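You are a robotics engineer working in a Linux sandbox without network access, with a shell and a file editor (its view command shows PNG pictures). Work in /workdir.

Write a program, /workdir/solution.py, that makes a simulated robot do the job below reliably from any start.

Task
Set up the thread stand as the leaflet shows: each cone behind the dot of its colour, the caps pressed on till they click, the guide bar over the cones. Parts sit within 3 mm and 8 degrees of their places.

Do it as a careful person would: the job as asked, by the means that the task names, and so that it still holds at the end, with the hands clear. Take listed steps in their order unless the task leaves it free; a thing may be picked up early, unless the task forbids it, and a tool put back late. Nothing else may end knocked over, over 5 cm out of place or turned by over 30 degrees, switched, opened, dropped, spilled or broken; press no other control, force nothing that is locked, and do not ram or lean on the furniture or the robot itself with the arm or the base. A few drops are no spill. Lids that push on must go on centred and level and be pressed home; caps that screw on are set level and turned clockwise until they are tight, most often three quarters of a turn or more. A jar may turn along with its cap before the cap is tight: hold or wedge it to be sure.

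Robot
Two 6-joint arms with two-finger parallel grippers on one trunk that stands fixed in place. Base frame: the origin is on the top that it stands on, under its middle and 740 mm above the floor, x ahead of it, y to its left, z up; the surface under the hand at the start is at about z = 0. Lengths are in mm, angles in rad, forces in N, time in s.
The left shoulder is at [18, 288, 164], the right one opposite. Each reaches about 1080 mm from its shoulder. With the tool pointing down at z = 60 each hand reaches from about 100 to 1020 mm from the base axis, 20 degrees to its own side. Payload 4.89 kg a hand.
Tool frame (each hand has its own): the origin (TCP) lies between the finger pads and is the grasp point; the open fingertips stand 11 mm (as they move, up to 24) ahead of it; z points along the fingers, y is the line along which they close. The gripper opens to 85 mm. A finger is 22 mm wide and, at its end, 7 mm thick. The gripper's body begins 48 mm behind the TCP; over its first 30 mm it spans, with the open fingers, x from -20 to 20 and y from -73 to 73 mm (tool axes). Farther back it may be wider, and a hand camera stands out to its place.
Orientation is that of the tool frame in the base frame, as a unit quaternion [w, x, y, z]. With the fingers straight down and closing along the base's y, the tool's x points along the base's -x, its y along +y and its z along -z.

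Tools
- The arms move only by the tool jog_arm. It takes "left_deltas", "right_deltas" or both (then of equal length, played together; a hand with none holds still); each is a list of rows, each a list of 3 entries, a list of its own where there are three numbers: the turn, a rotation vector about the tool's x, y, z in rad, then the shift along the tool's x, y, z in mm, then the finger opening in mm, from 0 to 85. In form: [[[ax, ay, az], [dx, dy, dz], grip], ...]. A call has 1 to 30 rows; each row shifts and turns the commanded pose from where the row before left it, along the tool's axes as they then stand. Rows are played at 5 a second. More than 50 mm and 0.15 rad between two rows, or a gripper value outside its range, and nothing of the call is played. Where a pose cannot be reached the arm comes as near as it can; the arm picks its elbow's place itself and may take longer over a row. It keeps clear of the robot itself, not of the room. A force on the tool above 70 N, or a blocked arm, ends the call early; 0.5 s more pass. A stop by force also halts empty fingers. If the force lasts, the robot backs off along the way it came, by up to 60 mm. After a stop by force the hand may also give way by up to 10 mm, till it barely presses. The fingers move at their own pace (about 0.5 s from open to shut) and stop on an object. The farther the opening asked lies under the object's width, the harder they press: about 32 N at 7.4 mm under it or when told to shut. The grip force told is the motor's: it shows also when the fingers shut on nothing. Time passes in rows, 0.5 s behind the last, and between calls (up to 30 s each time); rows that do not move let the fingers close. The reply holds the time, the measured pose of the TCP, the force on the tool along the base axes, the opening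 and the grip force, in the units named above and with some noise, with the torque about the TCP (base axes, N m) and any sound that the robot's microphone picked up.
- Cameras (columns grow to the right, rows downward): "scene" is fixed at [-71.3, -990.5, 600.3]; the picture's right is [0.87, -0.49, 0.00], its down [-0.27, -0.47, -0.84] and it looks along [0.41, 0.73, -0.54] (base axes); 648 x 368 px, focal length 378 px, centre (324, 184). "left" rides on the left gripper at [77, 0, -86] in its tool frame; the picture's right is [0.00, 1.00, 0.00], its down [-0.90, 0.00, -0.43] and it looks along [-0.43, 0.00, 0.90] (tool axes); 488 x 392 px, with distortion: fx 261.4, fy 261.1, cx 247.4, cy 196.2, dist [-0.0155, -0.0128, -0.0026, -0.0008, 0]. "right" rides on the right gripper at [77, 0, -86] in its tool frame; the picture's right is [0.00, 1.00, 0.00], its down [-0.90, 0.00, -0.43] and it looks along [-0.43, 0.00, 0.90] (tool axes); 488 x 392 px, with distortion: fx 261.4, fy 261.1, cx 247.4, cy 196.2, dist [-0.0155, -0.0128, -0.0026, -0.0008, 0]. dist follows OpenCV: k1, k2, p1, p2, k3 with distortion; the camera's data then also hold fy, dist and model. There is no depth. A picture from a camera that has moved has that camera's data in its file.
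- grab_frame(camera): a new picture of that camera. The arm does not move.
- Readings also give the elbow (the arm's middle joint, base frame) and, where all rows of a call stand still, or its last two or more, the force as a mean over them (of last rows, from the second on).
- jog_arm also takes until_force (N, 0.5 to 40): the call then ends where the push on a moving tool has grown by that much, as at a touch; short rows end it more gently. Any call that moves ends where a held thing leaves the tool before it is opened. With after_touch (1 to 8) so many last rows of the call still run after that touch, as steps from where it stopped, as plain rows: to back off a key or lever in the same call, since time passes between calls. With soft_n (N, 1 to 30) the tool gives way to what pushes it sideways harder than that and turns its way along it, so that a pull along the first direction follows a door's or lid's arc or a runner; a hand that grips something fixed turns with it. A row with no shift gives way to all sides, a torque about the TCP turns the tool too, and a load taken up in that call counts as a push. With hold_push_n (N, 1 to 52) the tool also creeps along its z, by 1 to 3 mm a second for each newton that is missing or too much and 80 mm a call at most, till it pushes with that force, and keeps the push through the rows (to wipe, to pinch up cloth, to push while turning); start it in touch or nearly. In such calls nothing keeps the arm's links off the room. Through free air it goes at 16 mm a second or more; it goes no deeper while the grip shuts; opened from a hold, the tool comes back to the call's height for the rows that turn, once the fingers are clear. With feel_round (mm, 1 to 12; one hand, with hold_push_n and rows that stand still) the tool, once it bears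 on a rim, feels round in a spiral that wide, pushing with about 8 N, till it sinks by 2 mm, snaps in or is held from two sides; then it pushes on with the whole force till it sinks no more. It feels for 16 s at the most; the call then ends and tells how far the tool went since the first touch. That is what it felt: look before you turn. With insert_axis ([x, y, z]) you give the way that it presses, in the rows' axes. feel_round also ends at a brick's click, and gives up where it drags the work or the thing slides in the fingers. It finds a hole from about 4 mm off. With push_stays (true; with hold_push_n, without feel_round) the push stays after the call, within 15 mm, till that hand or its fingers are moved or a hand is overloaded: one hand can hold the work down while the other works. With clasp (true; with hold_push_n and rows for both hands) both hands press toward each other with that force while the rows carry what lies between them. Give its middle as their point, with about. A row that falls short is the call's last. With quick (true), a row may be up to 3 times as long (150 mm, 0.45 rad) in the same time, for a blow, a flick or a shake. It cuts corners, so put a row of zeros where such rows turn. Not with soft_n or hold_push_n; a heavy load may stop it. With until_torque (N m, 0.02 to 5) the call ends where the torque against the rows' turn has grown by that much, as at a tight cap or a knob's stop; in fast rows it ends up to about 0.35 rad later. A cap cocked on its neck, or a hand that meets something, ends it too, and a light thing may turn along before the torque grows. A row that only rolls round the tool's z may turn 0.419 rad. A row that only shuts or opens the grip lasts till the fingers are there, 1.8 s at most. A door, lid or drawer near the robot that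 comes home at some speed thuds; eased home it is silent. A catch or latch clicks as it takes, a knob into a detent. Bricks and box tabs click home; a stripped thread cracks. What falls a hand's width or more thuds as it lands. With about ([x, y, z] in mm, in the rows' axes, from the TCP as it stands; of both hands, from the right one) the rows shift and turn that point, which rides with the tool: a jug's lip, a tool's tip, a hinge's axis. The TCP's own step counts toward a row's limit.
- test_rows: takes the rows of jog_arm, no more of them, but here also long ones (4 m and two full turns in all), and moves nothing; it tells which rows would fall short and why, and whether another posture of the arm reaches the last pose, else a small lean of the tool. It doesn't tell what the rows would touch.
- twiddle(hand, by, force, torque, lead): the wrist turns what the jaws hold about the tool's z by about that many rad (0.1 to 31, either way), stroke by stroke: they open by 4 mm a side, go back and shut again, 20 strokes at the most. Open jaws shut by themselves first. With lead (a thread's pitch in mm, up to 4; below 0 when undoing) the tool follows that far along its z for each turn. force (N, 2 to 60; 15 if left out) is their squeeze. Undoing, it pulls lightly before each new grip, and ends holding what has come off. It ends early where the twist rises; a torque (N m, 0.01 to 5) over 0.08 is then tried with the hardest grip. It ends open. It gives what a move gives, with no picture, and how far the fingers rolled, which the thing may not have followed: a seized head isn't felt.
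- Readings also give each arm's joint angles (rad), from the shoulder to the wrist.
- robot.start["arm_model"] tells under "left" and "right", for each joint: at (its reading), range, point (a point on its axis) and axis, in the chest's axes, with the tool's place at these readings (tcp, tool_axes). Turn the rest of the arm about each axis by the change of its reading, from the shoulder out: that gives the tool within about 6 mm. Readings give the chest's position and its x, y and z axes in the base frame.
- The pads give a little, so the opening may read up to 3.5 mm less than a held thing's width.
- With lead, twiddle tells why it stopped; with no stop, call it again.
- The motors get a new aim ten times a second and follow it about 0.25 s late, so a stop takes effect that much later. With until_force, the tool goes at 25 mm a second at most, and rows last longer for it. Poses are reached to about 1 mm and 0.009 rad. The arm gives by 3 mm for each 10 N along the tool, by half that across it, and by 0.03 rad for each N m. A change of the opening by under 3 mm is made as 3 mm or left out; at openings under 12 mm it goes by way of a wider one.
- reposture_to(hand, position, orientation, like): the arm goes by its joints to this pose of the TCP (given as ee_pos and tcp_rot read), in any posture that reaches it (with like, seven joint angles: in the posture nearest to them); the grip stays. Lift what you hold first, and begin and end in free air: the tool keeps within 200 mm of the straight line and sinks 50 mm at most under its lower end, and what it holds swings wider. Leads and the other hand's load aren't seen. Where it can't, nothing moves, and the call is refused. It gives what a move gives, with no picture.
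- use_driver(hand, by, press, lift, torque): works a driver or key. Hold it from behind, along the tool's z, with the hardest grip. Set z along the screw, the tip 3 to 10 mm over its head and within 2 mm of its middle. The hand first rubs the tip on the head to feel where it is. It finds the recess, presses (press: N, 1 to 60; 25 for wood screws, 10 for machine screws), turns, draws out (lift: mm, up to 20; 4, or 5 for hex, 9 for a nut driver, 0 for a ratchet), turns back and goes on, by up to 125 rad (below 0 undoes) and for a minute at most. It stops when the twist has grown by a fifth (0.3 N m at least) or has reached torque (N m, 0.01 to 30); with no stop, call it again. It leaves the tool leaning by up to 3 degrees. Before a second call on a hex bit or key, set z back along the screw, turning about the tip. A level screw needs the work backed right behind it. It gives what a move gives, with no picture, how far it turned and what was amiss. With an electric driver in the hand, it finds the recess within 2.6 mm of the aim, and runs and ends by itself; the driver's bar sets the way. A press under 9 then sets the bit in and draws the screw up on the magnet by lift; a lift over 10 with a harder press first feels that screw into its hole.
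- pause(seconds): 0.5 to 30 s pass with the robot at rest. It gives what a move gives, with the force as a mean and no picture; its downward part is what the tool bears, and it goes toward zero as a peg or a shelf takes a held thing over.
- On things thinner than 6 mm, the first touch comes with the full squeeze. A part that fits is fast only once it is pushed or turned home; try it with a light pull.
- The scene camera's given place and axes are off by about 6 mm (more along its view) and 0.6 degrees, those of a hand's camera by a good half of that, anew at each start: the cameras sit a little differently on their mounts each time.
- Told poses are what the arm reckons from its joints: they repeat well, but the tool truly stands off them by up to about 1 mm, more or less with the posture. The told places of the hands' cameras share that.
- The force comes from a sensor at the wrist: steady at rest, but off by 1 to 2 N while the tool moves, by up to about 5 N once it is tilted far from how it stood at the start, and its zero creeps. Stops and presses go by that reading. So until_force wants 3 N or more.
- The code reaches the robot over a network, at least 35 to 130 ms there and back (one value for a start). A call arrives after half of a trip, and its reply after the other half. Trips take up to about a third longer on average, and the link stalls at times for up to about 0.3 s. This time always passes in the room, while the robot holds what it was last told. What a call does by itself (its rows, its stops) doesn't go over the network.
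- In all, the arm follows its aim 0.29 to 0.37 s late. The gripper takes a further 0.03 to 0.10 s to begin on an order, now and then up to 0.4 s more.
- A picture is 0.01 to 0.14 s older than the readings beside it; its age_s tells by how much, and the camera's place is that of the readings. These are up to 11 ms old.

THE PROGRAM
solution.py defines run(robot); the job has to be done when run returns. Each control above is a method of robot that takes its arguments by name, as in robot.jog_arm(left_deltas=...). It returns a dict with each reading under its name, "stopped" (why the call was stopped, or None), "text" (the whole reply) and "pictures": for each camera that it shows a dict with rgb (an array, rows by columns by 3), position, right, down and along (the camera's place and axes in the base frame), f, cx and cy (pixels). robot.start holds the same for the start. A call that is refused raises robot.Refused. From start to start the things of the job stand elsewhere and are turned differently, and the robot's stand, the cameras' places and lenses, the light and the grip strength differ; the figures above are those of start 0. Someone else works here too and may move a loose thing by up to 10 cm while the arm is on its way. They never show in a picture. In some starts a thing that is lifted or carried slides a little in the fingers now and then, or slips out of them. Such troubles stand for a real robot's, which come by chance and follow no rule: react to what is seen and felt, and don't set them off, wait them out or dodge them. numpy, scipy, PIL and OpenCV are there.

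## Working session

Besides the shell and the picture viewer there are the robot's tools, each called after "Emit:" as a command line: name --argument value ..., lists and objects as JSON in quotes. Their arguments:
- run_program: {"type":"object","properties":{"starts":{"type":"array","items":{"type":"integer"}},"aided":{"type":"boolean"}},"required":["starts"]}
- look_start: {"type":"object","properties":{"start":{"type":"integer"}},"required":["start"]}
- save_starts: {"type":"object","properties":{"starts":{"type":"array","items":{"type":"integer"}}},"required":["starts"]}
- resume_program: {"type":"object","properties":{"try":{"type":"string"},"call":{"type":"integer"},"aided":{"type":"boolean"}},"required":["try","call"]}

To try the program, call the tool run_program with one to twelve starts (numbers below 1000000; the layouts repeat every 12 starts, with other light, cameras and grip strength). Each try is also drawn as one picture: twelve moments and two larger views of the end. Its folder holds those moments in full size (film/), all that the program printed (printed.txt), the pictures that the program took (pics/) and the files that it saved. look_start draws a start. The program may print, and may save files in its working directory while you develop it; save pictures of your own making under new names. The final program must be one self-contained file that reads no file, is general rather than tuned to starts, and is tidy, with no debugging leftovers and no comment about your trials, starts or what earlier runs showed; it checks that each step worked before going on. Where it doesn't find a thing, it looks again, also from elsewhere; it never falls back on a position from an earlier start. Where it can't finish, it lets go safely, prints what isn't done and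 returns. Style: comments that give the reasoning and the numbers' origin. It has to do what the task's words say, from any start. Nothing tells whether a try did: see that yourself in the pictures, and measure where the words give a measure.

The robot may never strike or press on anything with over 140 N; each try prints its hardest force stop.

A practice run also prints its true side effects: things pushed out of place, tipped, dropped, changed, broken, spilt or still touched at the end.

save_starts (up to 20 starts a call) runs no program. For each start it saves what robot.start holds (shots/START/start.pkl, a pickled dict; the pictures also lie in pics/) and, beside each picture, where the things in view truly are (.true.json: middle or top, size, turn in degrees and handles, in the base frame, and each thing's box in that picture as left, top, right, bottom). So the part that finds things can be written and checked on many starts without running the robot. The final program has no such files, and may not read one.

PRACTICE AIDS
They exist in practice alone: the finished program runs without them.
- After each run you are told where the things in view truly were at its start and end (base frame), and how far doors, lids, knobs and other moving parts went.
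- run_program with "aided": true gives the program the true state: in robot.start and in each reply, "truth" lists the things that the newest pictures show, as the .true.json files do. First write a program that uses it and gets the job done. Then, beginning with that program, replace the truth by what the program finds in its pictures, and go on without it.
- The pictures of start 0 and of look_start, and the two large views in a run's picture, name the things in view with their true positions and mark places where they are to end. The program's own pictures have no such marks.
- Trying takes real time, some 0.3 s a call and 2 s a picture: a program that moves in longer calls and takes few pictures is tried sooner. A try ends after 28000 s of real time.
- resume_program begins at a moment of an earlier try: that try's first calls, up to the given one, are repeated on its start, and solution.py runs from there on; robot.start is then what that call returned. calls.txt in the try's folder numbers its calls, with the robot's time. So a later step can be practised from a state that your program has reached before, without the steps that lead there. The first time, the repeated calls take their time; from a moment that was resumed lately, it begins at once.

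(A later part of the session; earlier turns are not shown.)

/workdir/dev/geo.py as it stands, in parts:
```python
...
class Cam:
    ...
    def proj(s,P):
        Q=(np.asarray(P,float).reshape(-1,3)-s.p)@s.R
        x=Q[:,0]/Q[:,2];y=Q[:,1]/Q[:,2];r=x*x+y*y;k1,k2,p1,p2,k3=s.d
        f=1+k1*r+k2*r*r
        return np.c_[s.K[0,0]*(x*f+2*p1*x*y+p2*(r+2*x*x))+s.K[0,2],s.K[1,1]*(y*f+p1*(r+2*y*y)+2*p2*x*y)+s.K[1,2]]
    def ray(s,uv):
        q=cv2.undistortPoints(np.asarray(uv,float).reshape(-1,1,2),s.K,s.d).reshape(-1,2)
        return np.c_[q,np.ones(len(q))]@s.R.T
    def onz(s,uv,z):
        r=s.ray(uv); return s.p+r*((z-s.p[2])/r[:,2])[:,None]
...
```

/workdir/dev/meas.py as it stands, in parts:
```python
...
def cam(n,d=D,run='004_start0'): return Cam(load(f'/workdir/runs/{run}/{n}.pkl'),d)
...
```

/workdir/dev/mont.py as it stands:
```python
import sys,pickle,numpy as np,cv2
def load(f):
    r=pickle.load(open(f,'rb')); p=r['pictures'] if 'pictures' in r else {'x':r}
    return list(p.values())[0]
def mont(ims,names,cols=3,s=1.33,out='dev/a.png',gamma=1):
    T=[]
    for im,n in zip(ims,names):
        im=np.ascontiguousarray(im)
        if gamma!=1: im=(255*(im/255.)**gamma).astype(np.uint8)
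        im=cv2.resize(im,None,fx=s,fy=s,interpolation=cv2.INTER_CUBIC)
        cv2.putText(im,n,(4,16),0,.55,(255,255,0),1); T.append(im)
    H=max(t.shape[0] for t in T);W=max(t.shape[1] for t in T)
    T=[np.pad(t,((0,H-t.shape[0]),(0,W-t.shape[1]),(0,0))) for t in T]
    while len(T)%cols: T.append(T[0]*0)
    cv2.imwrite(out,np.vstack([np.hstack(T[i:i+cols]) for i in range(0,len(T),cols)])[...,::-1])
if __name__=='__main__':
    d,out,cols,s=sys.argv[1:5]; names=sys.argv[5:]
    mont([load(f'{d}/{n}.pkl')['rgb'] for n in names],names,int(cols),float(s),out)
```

```bash
cd /workdir; cat runs/006_start0/printed.txt | grep -v '^left_\|^chest' | cut -c1-400;  python3 dev/mont.py runs/006_start0 dev/a.png 3 1.3 side0 side1 side2 side3 side4 pole0 pole1 pole2 pole3
```

```text
left t 1.9 goal [600. 300. 400.] err [-0.3 -0.7  0.4] [ 0.002 -0.004  0.   ] F [-0.2, -0.2, -0.1] w 85.2 []
left t 3.4 goal [450. 300. 400.] err [ 0.9 -0.1  0.9] [-0.002 -0.     0.   ] F [0.5, -0.4, 0.4] w 85.2 []
right t 5.3 goal [ 350. -600.  300.] err [-0.4  0.3  0.1] [-0.002 -0.004 -0.002] F [0.7, 0.2, -0.3] w 85.2 []
right t 7.2 goal [ 370. -640.   40.] err [-0.9 -0.4  0.3] [ 0.     0.002 -0.002] F [-0.1, 0.5, 1.1] w 85.2 []
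right t 8.2 goal [ 370. -640.   32.] err [ 0.6 -0.2 -0.2] [0.002 0.    0.006] F [-0.3, 0.4, 0.8] w 85.2 []
touch85 14.3 [ 370.1 -640.2   11.1] [0.    0.    0.006] [0.5, 0.5, 1.3] 85.2 0.7 stopped in row 23 (right hand): the force on the tool changed by as much as was asked; the commanded pose now lies on the row's line, as far along as the tool got
t: 14.3
right_ee_pos: [370.1, -640.2, 11.1]
right_tcp_rot: [0.0, 0.003, 1.0, 0.0]
right_contact_force: [0.5, 0.5, 1.3]
right_moment: [-0.07, 0.06, 0.02]
right_width: 85.2
right_gripper_force: 0.7
right_joint angles: [-0.977, 0.115, 0.0, 2.471, 2.587, 1.571, -0.97]
right_elbow: [93.0, -457.0, 586.1]
right joints allow a turn about the tool's z of: [4.014, -2.094]
stopped in row 23 (right hand): the force on the tool changed by as much as was asked; the commanded pose now lies on the row's line, as far along as the tool got
  rest 15.3 [ 370.  -640.2   11.1] [0.    0.    0.006] [0.4, 0.5, 1.2] 85.2 0.3 None
  back5 16.3 [ 370.2 -639.8   15.9] [0.002 0.    0.006] [-0.5, -0.1, 0.0] 85.2 0.0 None
right t 17.8 goal [ 370. -640.   32.] err [-0.4 -0.7 -0.5] [ 0.002  0.    -0.002] F [-0.1, 0.4, -0.1] w 70.0 []
touch70 23.0 [ 369.6 -640.4   16.3] [ 0.     0.    -0.002] [0.3, 0.8, 1.5] 70.5 0.1 stopped in row 19 (right hand): the force on the tool changed by as much as was asked; the commanded pose now lies on the row's line, as far along as the tool got
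  rest 24.1 [ 369.6 -640.4   16.3] [ 0.     0.    -0.002] [0.1, 0.8, 1.4] 70.5 0.3 None
  back5 25.0 [ 369.7 -640.5   21.6] [ 0.002  0.    -0.002] [0.4, 0.1, 0.2] 70.0 0.0 None
right t 26.5 goal [ 370. -640.   32.] err [0.2 0.6 0. ] [ 0.002  0.    -0.002] F [0.0, -0.2, 0.1] w 54.0 []
touch54 31.0 [ 370.3 -639.9   20.3] [ 0.     0.    -0.002] [0.7, -0.3, 1.2] 54.5 0.4 stopped in row 15 (right hand): the force on the tool changed by as much as was asked; the commanded pose now lies on the row's line, as far along as the tool got
  rest 32.0 [ 370.3 -639.9   20.3] [ 0.002  0.    -0.002] [0.6, 0.0, 1.1] 54.5 0.0 None
  back5 33.0 [ 370.3 -639.8   25.5] [ 0.002  0.    -0.002] [-0.3, 0.2, 0.3] 54.0 0.1 None
right t 34.5 goal [ 370. -640.   32.] err [-0.3 -0.5 -0.5] [ 0.002  0.    -0.002] F [0.6, 0.2, 0.1] w 40.0 []
touch40 38.4 [ 369.9 -640.4   22.5] [ 0.     0.    -0.002] [0.3, 0.5, 1.9] 40.5 0.3 stopped in row 12 (right hand): the force on the tool changed by as much as was asked; the commanded pose now lies on the row's line, as far along as the tool got
  rest 39.5 [ 369.9 -640.4   22.5] [ 0.002  0.    -0.002] [0.2, 0.4, 1.6] 40.5 0.2 None
  back5 40.4 [ 369.7 -640.3   27.7] [ 0.002  0.    -0.002] [-0.1, -0.1, 0.5] 40.5 0.0 None
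right t 42.0 goal [ 370. -640.   32.] err [0.2 0.5 0.1] [-0.008  0.002  0.006] F [-0.2, 0.4, -0.3] w 24.5 []
touch24 45.5 [ 370.5 -639.6   24.2] [-0.008  0.002  0.006] [0.4, -0.3, 1.4] 24.5 0.0 stopped in row 10 (right hand): the force on the tool changed by as much as was asked; the commanded pose now lies on the row's line, as far along as the tool got
  rest 46.6 [ 370.5 -639.6   24.2] [-0.008  0.002  0.006] [0.5, -0.4, 1.1] 24.5 0.1 None
  back5 47.5 [ 370.3 -639.3   29.1] [-0.008  0.002  0.006] [0.5, 0.7, 0.1] 24.5 0.0 None
right t 49.1 goal [ 370. -640.   32.] err [-0.3 -0.1  0.2] [ 0.002 -0.002 -0.004] F [0.2, 0.6, 0.4] w 12.5 []
touch12 52.5 [ 369.9 -640.3   24.5] [ 0.002 -0.002 -0.004] [0.4, 0.3, 1.3] 12.5 0.0 stopped in row 10 (right hand): the force on the tool changed by as much as was asked; the commanded pose now lies on the row's line, as far along as the tool got
  rest 53.5 [ 369.9 -640.3   24.5] [ 0.002 -0.002 -0.004] [0.3, 0.5, 1.3] 12.5 0.1 None
  back5 54.5 [ 369.8 -639.9   29.5] [ 0.002 -0.002 -0.004] [-0.2, 0.0, 0.3] 12.5 0.0 None
right t 56.8 goal [ 370. -640.  330.] err [ 0.5 -0.3 -0.5] [0.002 0.002 0.004] F [0.0, 0.8, 0.3] w 85.2 []
right t 59.5 goal [ 420. -200.  330.] err [-1.  -1.   1.2] [ 0.    -0.002 -0.002] F [-0.3, 0.4, 0.2] w 85.2 []
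left t 63.0 goal [420. 150. 480.] err [0.1 1.  0.8] [-0.0082 -0.0032  0.0002] F [2.1, 1.8, -1.1] w 85.2 []
right t 66.2 goal [ 420. -200.  330.] err [0.3 0.5 0.2] [ 0.0014  0.0014 -0.0028] F [0.1, 0.7, 1.1] w 85.2 []
right t 67.8 goal [ 420. -200.  330.] err [-0.2 -0.3  0. ] [0.     0.     0.0071] F [0.0, 0.1, -0.1] w 54.5 []
right t 69.7 goal [ 420. -200.  330.] err [ 0.2  0.6 -0.1] [ 0.      0.     -0.0028] F [-0.2, -0.4, -0.1] w 24.5 []
right t 74.0 goal [ 420. -200.  330.] err [-0.6  0.9 -0.4] [-0.0015 -0.0015  1.4186] F [0.3, -0.1, 0.5] w 85.2 []
right t 75.0 goal [ 420. -450.  330.] err [-1.000e-01  2.519e+02 -4.000e-01] [ 0.     -0.003   2.9914] F [0.4, 0.0, 0.6] w 85.2 []
left t 78.5 goal [420. 150. 400.] err [-0.7  0.  -0.3] [ 0.002 -0.002  0.006] F [0.1, 0.0, 0.1] w 85.2 []
left t 82.8 goal [300.  50. 400.] err [ 0.  -0.6  0. ] [ 0.0048 -0.0022 -0.0038] F [1.4, 0.8, 0.3] w 85.2 []
left t 84.2 goal [200.  50. 400.] err [-0.4  0.1 -0.5] [0.0002 0.0053 0.0015] F [1.0, 0.7, -0.1] w 85.2 []
left t 86.0 goal [250.  50. 450.] err [1.1 0.2 0.1] [ 0.0023 -0.0053 -0.0004] F [2.2, 1.5, -0.5] w 85.2 []
left t 90.5 goal [250.  50. 400.] err [-0.4 -0.6  0. ] [-0.004 -0.002 -0.004] F [0.3, 0.0, 0.1] w 85.2 []
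left t 91.9 goal [150.  50. 400.] err [-0.3  0.9 -0.1] [ 0.004 -0.002  0.006] F [0.1, 0.2, 0.1] w 85.2 []
```

View /workdir/dev/a.png

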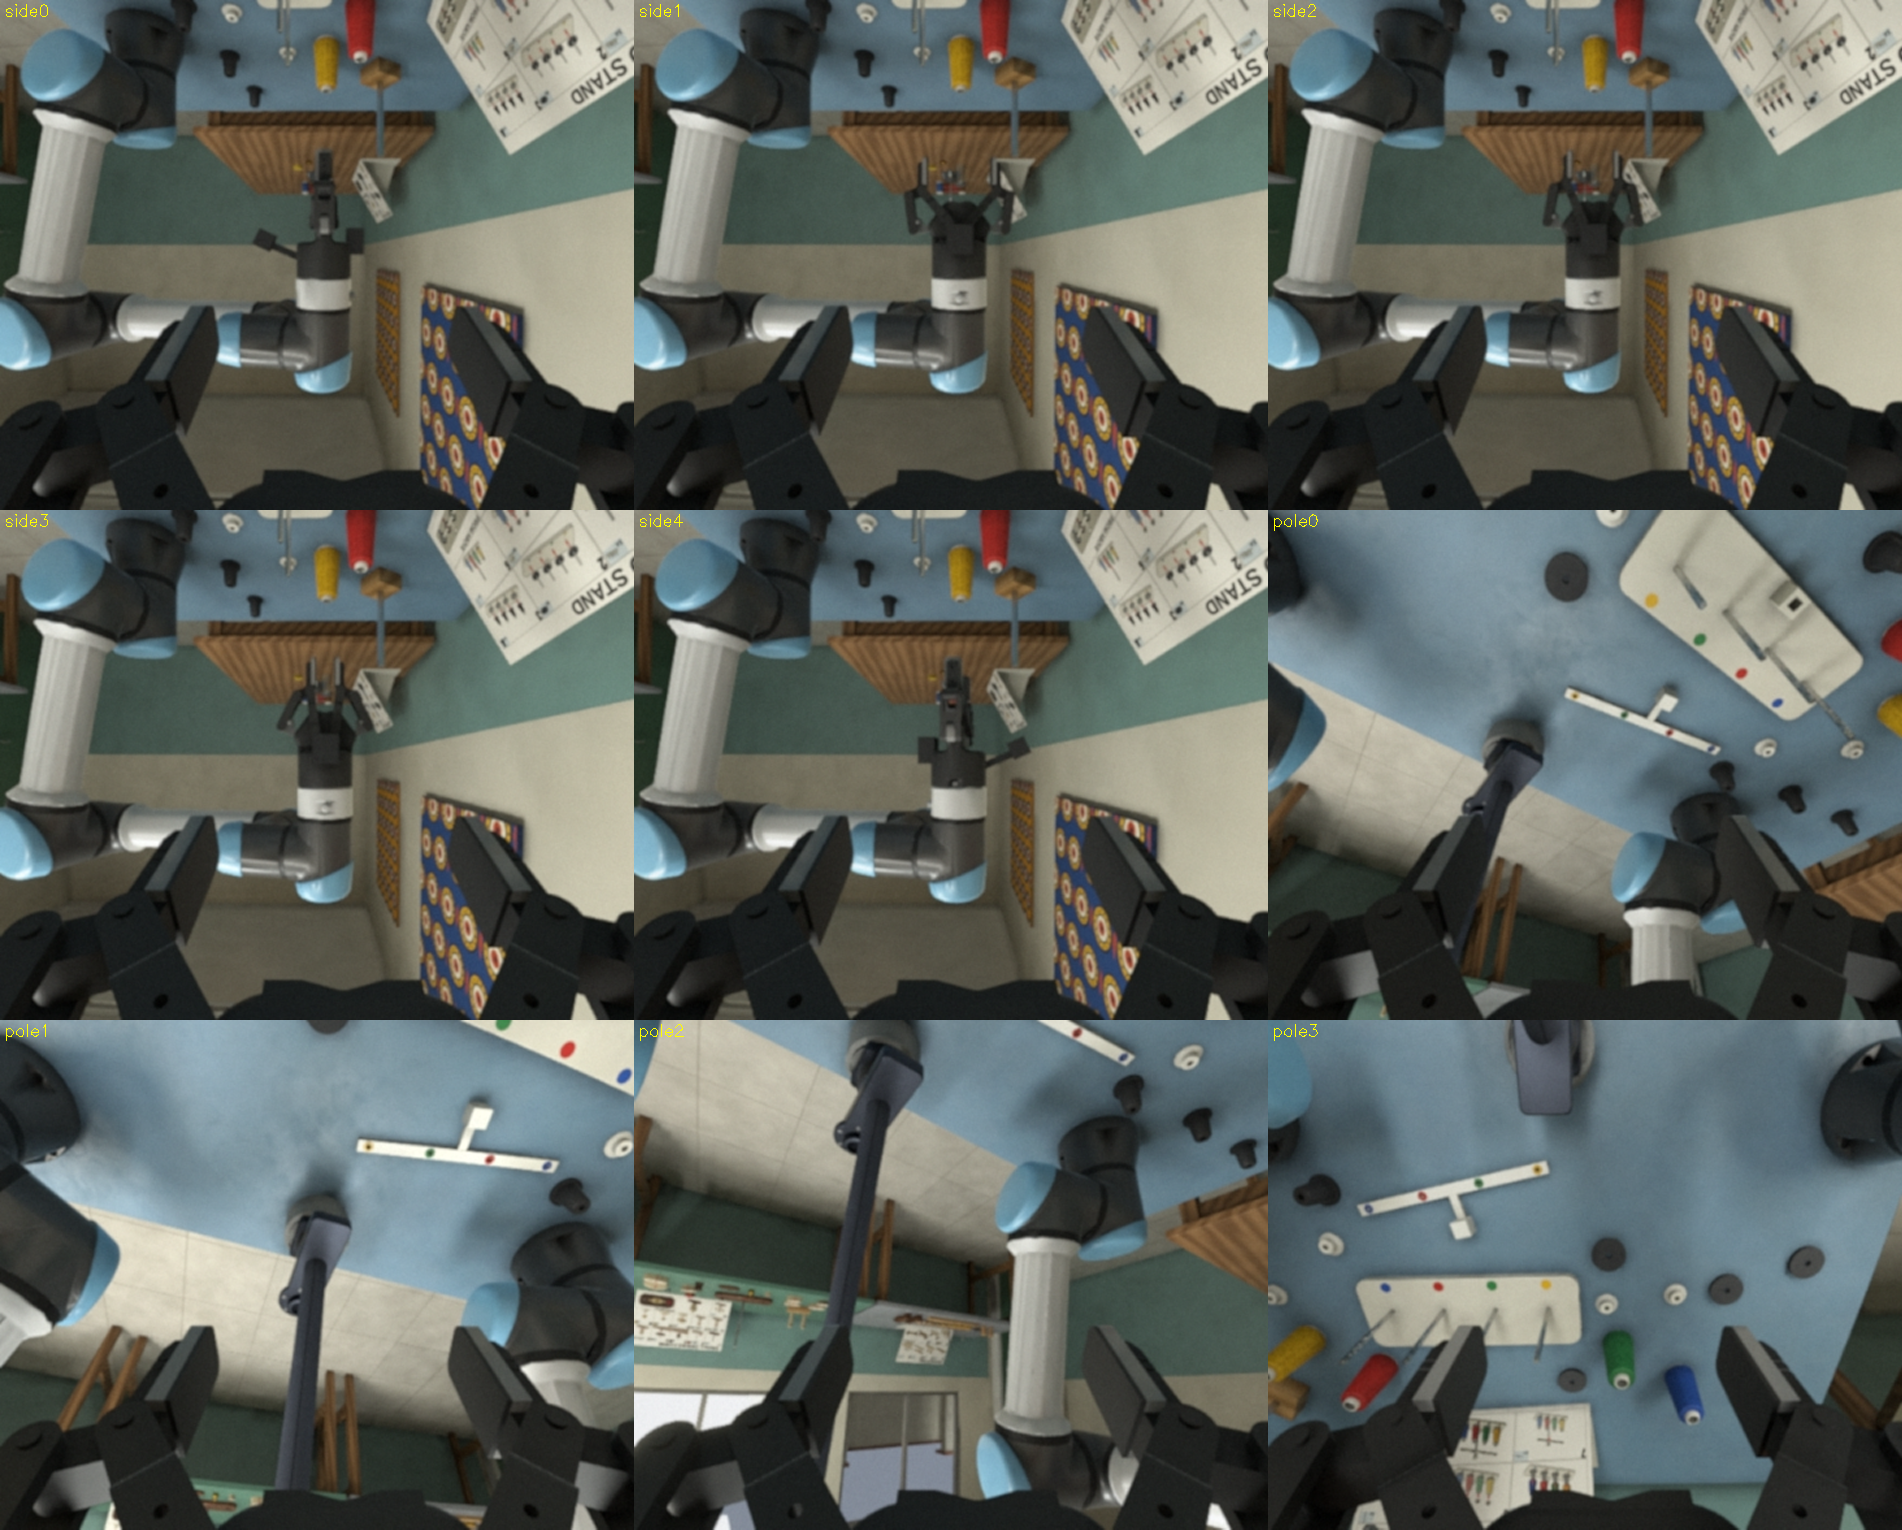

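```bash
cd /workdir/dev; cat > m2.py <<'EOF'
from meas import *
def plane(c,o,U,V,ra,rb,s=3,step=20):
    a=np.arange(*ra,1/s); b=np.arange(*rb,1/s); A,Bv=np.meshgrid(a,b,indexing='ij')
    P=np.array(o)+A[...,None]*np.array(U)+Bv[...,None]*np.array(V)
    uv=c.proj(P).reshape(*A.shape,2).astype(np.float32)
    im=cv2.remap(c.rgb,uv[...,0],uv[...,1],cv2.INTER_CUBIC); im=(255*(im/255)**.6).astype(np.uint8); o=im.copy()
    for v in np.arange(-1000,1000,step):
        i=int(round((v-ra[0])*s)); j=int(round((v-rb[0])*s)); col=(255,0,0) if v%100==0 else (255,255,0)
        if 0<=i<im.shape[0]: o[i]=col
        if 0<=j<im.shape[1]: o[:,j]=col
    return cv2.addWeighted(im,.65,o,.35,0)
d=np.array([-2.5,0,0,0,0,0.])
c=lambda n:cam(n,d,'006_start0')
ims=[plane(c(n),[420,-200,330],[0,0,-1],[1,0,0],(-300,40),(-110,100),2.3) for n in ('side0','side1','side2','side3')]
mont(ims,['']*4,4,1,'a.png')
def tri2(obs):
    A=np.zeros((3,3));b=np.zeros(3)
    for n,uv in obs:
        k=c(n); r=k.ray(np.array(uv)/1.3)[0]; r/=np.linalg.norm(r); M=np.eye(3)-np.outer(r,r); A+=M; b+=M@k.p
    return np.linalg.solve(A,b).round()
print(tri2([('pole0',(1505-1268,742-510)),('pole1',(316,1212-1020)),('pole2',(884-634,1044-1020)),('pole3',(1571-1268,1113-1020))]))
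print(tri2([('pole0',(1542-1268,761-510)),('pole1',(350,1224-1020)),('pole2',(921-634,1070-1020)),('pole3',(1522-1268,1113-1020))]))
print(c('pole3').onz(np.array([[1548-1268,1085-1020],[1507-1268,1050-1020],[1594-1268,1050-1020]])/1.3,30))
import pickle
for s,pts in ((0,[(155,140),(60,0)]),(9,[(463,180),(490,10)])):
    pass
print(tri2([('pole1',(311,1275-1020)),('pole2',(878-634,1108-1020))]),tri2([('pole1',(290,1300-1020)),('pole2',(849-634,1137-1020))]))
EOF
python3 m2.py
```

```text
[74. 26. 96.]
[ 73. -25.  98.]
[[ 42.63151598  -1.7017574   30.        ]
 [  6.92715989 -46.48519946  30.        ]
 [  7.73393748  52.56645988  30.        ]]
[-39. -12.  77.] [-44.  18. 137.]
```

View /workdir/dev/a.png

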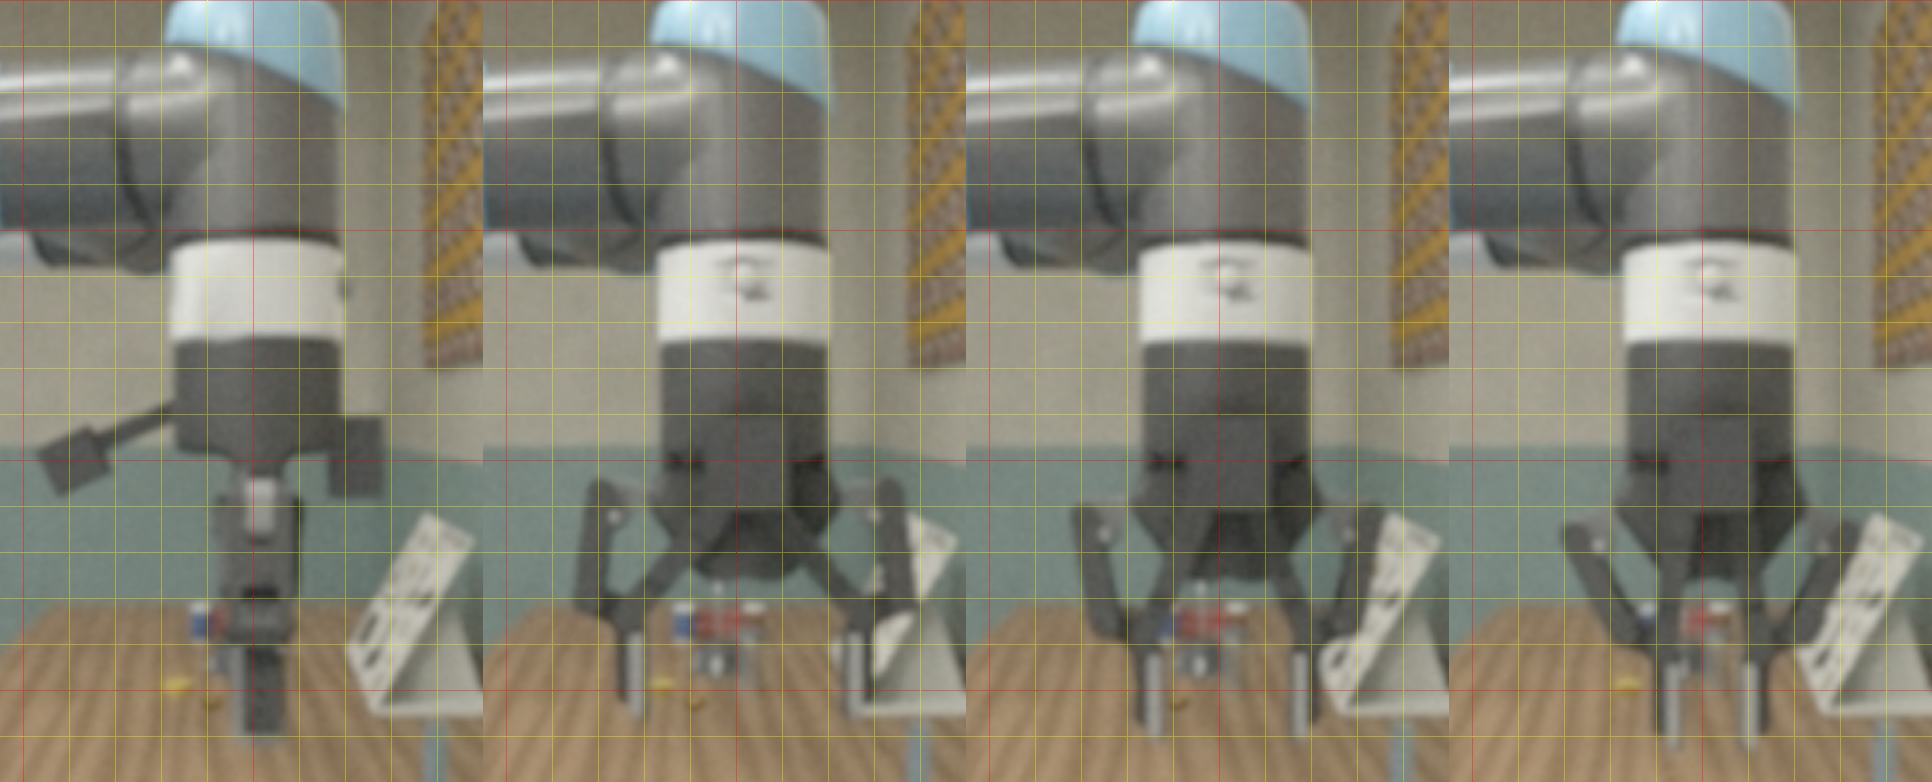

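```bash
cd /workdir; cat > dev/lib1.py <<'EOF'
import numpy as np, cv2, pickle
from scipy.spatial.transform import Rotation as Rot
DOWN=np.array([[-1.,0,0],[0,1,0],[0,0,-1]])
def Rz(a): return Rot.from_rotvec([0,0,a]).as_matrix()
def Ry(a): return Rot.from_rotvec([0,a,0]).as_matrix()
def quat(q): return Rot.from_quat([q[1],q[2],q[3],q[0]]).as_matrix()
def tip(g): return np.interp(g,[12,24,40,54,70,85],[24.5,24.2,22.5,20.3,16.3,11.1])
class A:
    def __init__(s,robot,h):
        s.r=robot; s.h=h; s.last=robot.start; s.g=85; s.p,s.R=s.pose()
    def pose(s): return np.array(s.last[s.h+'_ee_pos'],float),quat(s.last[s.h+'_tcp_rot'])
    def say(s,tag):
        h=s.h;q,Rq=s.pose()
        ex=[l for l in s.last['text'].split('\n') if not l.startswith(('t:','left_','right_','chest','left joints','right joints'))]
        print(tag,'t',s.last['t'],'at',q,'err',(q-s.p).round(2),Rot.from_matrix(s.R.T@Rq).as_rotvec().round(3),'F',s.last[h+'_contact_force'],'M',s.last[h+'_moment'],'w',s.last[h+'_width'],s.last[h+'_gripper_force'],ex)
    def go(s,p=None,R=None,g=None,step=45,tag='',d=None,**kw):
        p=s.p if p is None else np.array(p,float); R=s.R if R is None else R
        if d is not None: p=p+d
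        if g is not None: s.g=g
        rv=Rot.from_matrix(s.R.T@R).as_rotvec()
        n=int(max(1,np.ceil(np.linalg.norm(p-s.p)/step),np.ceil(np.linalg.norm(rv)/.14)))
        rows=[[list(map(float,rv/n)),list(map(float,(s.R@Rot.from_rotvec(rv*i/n).as_matrix()).T@(p-s.p)/n)),float(s.g)] for i in range(n)]
        for i in range(0,n,30):
            s.last=s.r.jog_arm(**{s.h+'_deltas':rows[i:i+30]},**kw)
            if s.last['stopped']: break
        if s.last['stopped'] and np.linalg.norm(p-s.p)>0:
            u=(p-s.p)/np.linalg.norm(p-s.p); p=s.p+u*((s.pose()[0]-s.p)@u)
        s.p,s.R=p,R; s.say(tag)
        return s.last['stopped']
    def pic(s,name,cam=None):
        r=s.r.grab_frame(camera=cam or s.h); r['reading']=s.last
        pickle.dump(r,open(f'{name}.pkl','wb'))
        for t in r.get('truth',[]):
            if t['centre'][2]>20 and t['foot_top_z'][0]>7: print('    ',t)
        return r
EOF
cat > dev/e5.py <<'EOF'
def run(robot):
    L=A(robot,'left'); a=A(robot,'right')
    L.go([600,300,400],DOWN); L.go([400,500,400])
    y=.0234; ex=np.array([np.cos(y),np.sin(y),0]); ey=np.array([-np.sin(y),np.cos(y),0]); o=np.array([316.04,-152.61,0])
    pin=o+43*ex-127.5*ey; Z=np.array([0,0,1.])
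    a.go([500,-400,330],DOWN)
    def pick(name,xy,z,op,yaw=0,shut=0,up=230):
        R=Rz(yaw)@DOWN
        a.go([*xy,max(up,a.p[2])],R,g=op); a.go([*xy,z+25]); a.go([*xy,z],step=10,until_force=8); a.pic(name+'0')
        a.go(g=shut,tag='shut'); a.pic(name+'1'); a.go(d=20*Z,step=10); a.go([*xy,up]); a.pic(name+'2')
    pick('pad',(268.6,71.8),21.8,66)
    a.go(pin+200*Z); a.go(pin+175*Z,step=8); a.pic('pad3')
    a.go(pin+150*Z,step=2,until_force=5,tag='ins'); a.pic('pad4')
    if not a.last['stopped']: a.go(pin+106*Z,step=5,until_force=8,tag='ins'); a.pic('pad5')
    a.go(g=64,tag='open'); a.pic('pad6'); a.go(pin+260*Z); a.pic('pad7')
    pick('hold',(234.8,-660.9),55,42,up=260)
    a.go(pin+230*Z); a.go(pin+209*Z,step=8); a.pic('hold3')
    a.go(pin+190*Z,step=2,until_force=5,tag='ins'); a.pic('hold4')
    if not a.last['stopped']: a.go(pin+106*Z,step=5,until_force=8,tag='ins'); a.pic('hold5')
    a.go(g=42,tag='open'); a.pic('hold6'); a.go(pin+300*Z); a.pic('hold7')
    pick('cone',(428,-453.7),95,62,up=280)
    a.go(pin+280*Z); a.go(pin+250*Z,step=8); a.pic('cone3')
    a.go(pin+170*Z,step=5,until_force=5,tag='ins'); a.pic('cone4')
    if not a.last['stopped']: a.go(pin+115*Z,step=3,until_force=6,tag='ins'); a.pic('cone5')
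    a.go(g=62,tag='open'); a.pic('cone6'); a.go(pin+220*Z); a.pic('cone7')
    pick('cap',(341.7,-485.3),29.5,34,up=220)
    a.go(pin+200*Z); a.go(pin+183*Z,step=8); a.pic('cap3')
    a.go(pin+155*Z,step=1,until_force=5,tag='ins'); a.pic('cap4')
    for f in (8,12,16,20,30):
        a.go(d=-12*Z,step=1,until_force=f,tag='press%d'%f)
    a.pic('cap5')
    a.go(g=34,tag='open'); a.pic('cap6'); a.go(pin+220*Z); a.pic('cap7'); a.go(pin+300*Z)
    pick('mast',(557.5,-550),205,30,yaw=np.radians(-31),up=330)
    S=o+98*ex
    a.go(S+330*Z,Rz(y)@DOWN); a.go(S+270*Z); a.go(S+256*Z,step=5); a.pic('mast3')
EOF
cat dev/lib1.py dev/e5.py > solution.py
```

```text
(no output)
```

Emit:
run_program --starts '[0]' --aided true

```text
start 0: the program ran to its end; ended at 118 s after 99 calls; force stops 0; side effects: ts mast is still touched; picture: runs/007_start0/film.png
truly, at the start (base frame, mm): thread stand base middle [367.0, -152.0, 74.0], turned -89.0 degrees; felt pad middle [329.0, 262.0, 5.0], turned -35.0 degrees; cone holder middle [168.0, -341.0, 24.0], turned -46.0 degrees; yellow thread cone middle [427.0, -454.0, 53.0], turned -82.0 degrees; felt pad middle [269.0, 72.0, 5.0], turned -94.0 degrees; cone holder middle [209.0, -501.0, 24.0], turned 82.0 degrees; green thread cone middle [433.0, 91.0, 53.0], turned -98.0 degrees; felt pad middle [520.0, 9.0, 5.0], turned -113.0 degrees; cone holder middle [518.0, -214.0, 24.0], turned 158.0 degrees; red thread cone middle [485.0, -336.0, 53.0], turned -86.0 degrees; cone holder middle [234.0, -661.0, 24.0], turned -59.0 degrees; blue thread cone middle [509.0, 205.0, 53.0], turned 41.0 degrees; square mast middle [557.0, -550.0, 111.0], turned -121.0 degrees; thread guide bar middle [197.0, -147.0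, 13.0], turned -78.0 degrees; spool cap middle [339.0, 182.0, 8.0], turned -88.0 degrees; spool cap middle [341.0, -485.0, 8.0], turned 39.0 degrees
truly, at the end (base frame, mm): thread stand base middle [367.0, -152.0, 74.0], turned -89.0 degrees; felt pad middle [329.0, 262.0, 5.0], turned -35.0 degrees; cone holder middle [168.0, -341.0, 24.0], turned -46.0 degrees; yellow thread cone middle [362.0, -279.0, 83.0], turned -82.0 degrees; felt pad middle [362.0, -280.0, 22.0], turned -84.0 degrees; cone holder middle [209.0, -501.0, 24.0], turned 82.0 degrees; green thread cone middle [433.0, 91.0, 53.0], turned -98.0 degrees; felt pad middle [520.0, 9.0, 5.0], turned -113.0 degrees; cone holder middle [518.0, -214.0, 24.0], turned 158.0 degrees; red thread cone middle [485.0, -336.0, 53.0], turned -86.0 degrees; felt pad middle [282.0, 380.0, 5.0], turned -13.0 degrees; blue thread cone middle [509.0, 205.0, 53.0], turned 41.0 degrees; square mast middle [415.0, -150.0, 162.0], turned -89.0 degrees; thread guide bar middle [197.0, -147.0, 13.0], turned -78.0 degrees; spool cap middle [339.0, 182.0, 8.0], turned -88.0 degrees; spool cap middle [362.0, -279.0, 145.0], turned 38.0 degrees
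'size': [54.0, 54.0, 9.0], 'yaw': -84.0, 'tilt': 0, 'foot_top_z': [18.0, 27.0]}
     {'name': 'cone holder', 'centre': [361.0, -279.0, 50.0], 'size': [46.0, 44.0, 47.0], 'yaw': -62.0, 'tilt': 0, 'foot_top_z': [27.0, 74.0]}
     {'name': 'spool cap', 'centre': [362.0, -279.0, 145.0], 'size': [36.0, 36.0, 16.0], 'yaw': 38.0, 'tilt': 0, 'foot_top_z': [137.0, 153.0]}
 t 111.8 at [ 556.7 -550.5  224.7] err [-0.8 -0.5 -0.3] [-0.001  0.002 -0.003] F [0.2, 0.0, -0.6] M [0.03, 0.04, -0.01] w 12.0 31.2 []
 t 113.1 at [ 557.2 -550.9  330.4] err [-0.3 -0.9  0.4] [-0.003  0.003 -0.003] F [0.3, 0.3, -0.7] M [-0.03, 0.03, -0.02] w 12.0 31.9 []
     {'name': 'yellow thread cone', 'centre': [362.0, -279.0, 83.0], 'size': [56.0, 56.0, 105.0], 'yaw': -82.0, 'tilt': 0, 'foot_top_z': [31.0, 136.0]}
     {'name': 'felt pad', 'centre': [362.0, -280.0, 22.0], 'size': [54.0, 54.0, 9.0], 'yaw': -84.0, 'tilt': 0, 'foot_top_z': [18.0, 27.0]}
     {'name': 'cone holder', 'centre': [361.0, -279.0, 50.0], 'size': [46.0, 44.0, 47.0], 'yaw': -62.0, 'tilt': 0, 'foot_top_z': [27.0, 74.0]}
     {'name': 'square mast', 'centre': [557.0, -550.0, 236.0], 'size': [12.0, 12.0, 210.0], 'yaw': -121.0, 'tilt': 0, 'foot_top_z': [131.0, 341.0]}
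     {'name': 'spool cap', 'centre': [362.0, -279.0, 145.0], 'size': [36.0, 36.0, 16.0], 'yaw': 38.0, 'tilt': 0, 'foot_top_z': [137.0, 153.0]}
 t 115.9 at [ 414.2 -150.5  330.2] err [ 0.19 -0.18  0.2 ] [-0.002  0.002  0.003] F [0.0, -0.5, 0.2] M [0.09, -0.02, 0.02] w 12.0 32.0 []
 t 117.0 at [ 414.6 -150.4  270.2] err [ 0.59 -0.08  0.2 ] [-0.002  0.002  0.003] F [-0.2, 0.1, 0.2] M [0.01, -0.01, 0.03] w 12.0 31.9 []
 t 118.3 at [ 414.8 -150.4  256.1] err [ 0.79 -0.08  0.1 ] [-0.002  0.002  0.003] F [-0.1, -0.1, 0.5] M [0.03, -0.01, 0.01] w 12.0 32.1 []
     {'name': 'yellow thread cone', 'centre': [362.0, -279.0, 83.0], 'size': [56.0, 56.0, 105.0], 'yaw': -82.0, 'tilt': 0, 'foot_top_z': [31.0, 136.0]}
     {'name': 'felt pad', 'centre': [362.0, -280.0, 22.0], 'size': [54.0, 54.0, 9.0], 'yaw': -84.0, 'tilt': 0, 'foot_top_z': [18.0, 27.0]}
     {'name': 'cone holder', 'centre': [361.0, -279.0, 50.0], 'size': [46.0, 44.0, 47.0], 'yaw': -62.0, 'tilt': 0, 'foot_top_z': [27.0, 74.0]}
     {'name': 'square mast', 'centre': [415.0, -150.0, 162.0], 'size': [12.0, 12.0, 210.0], 'yaw': -89.0, 'tilt': 0, 'foot_top_z': [57.0, 267.0]}
     {'name': 'spool cap', 'centre': [362.0, -279.0, 145.0], 'size': [36.0, 36.0, 16.0], 'yaw': 38.0, 'tilt': 0, 'foot_top_z': [137.0, 153.0]}
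```

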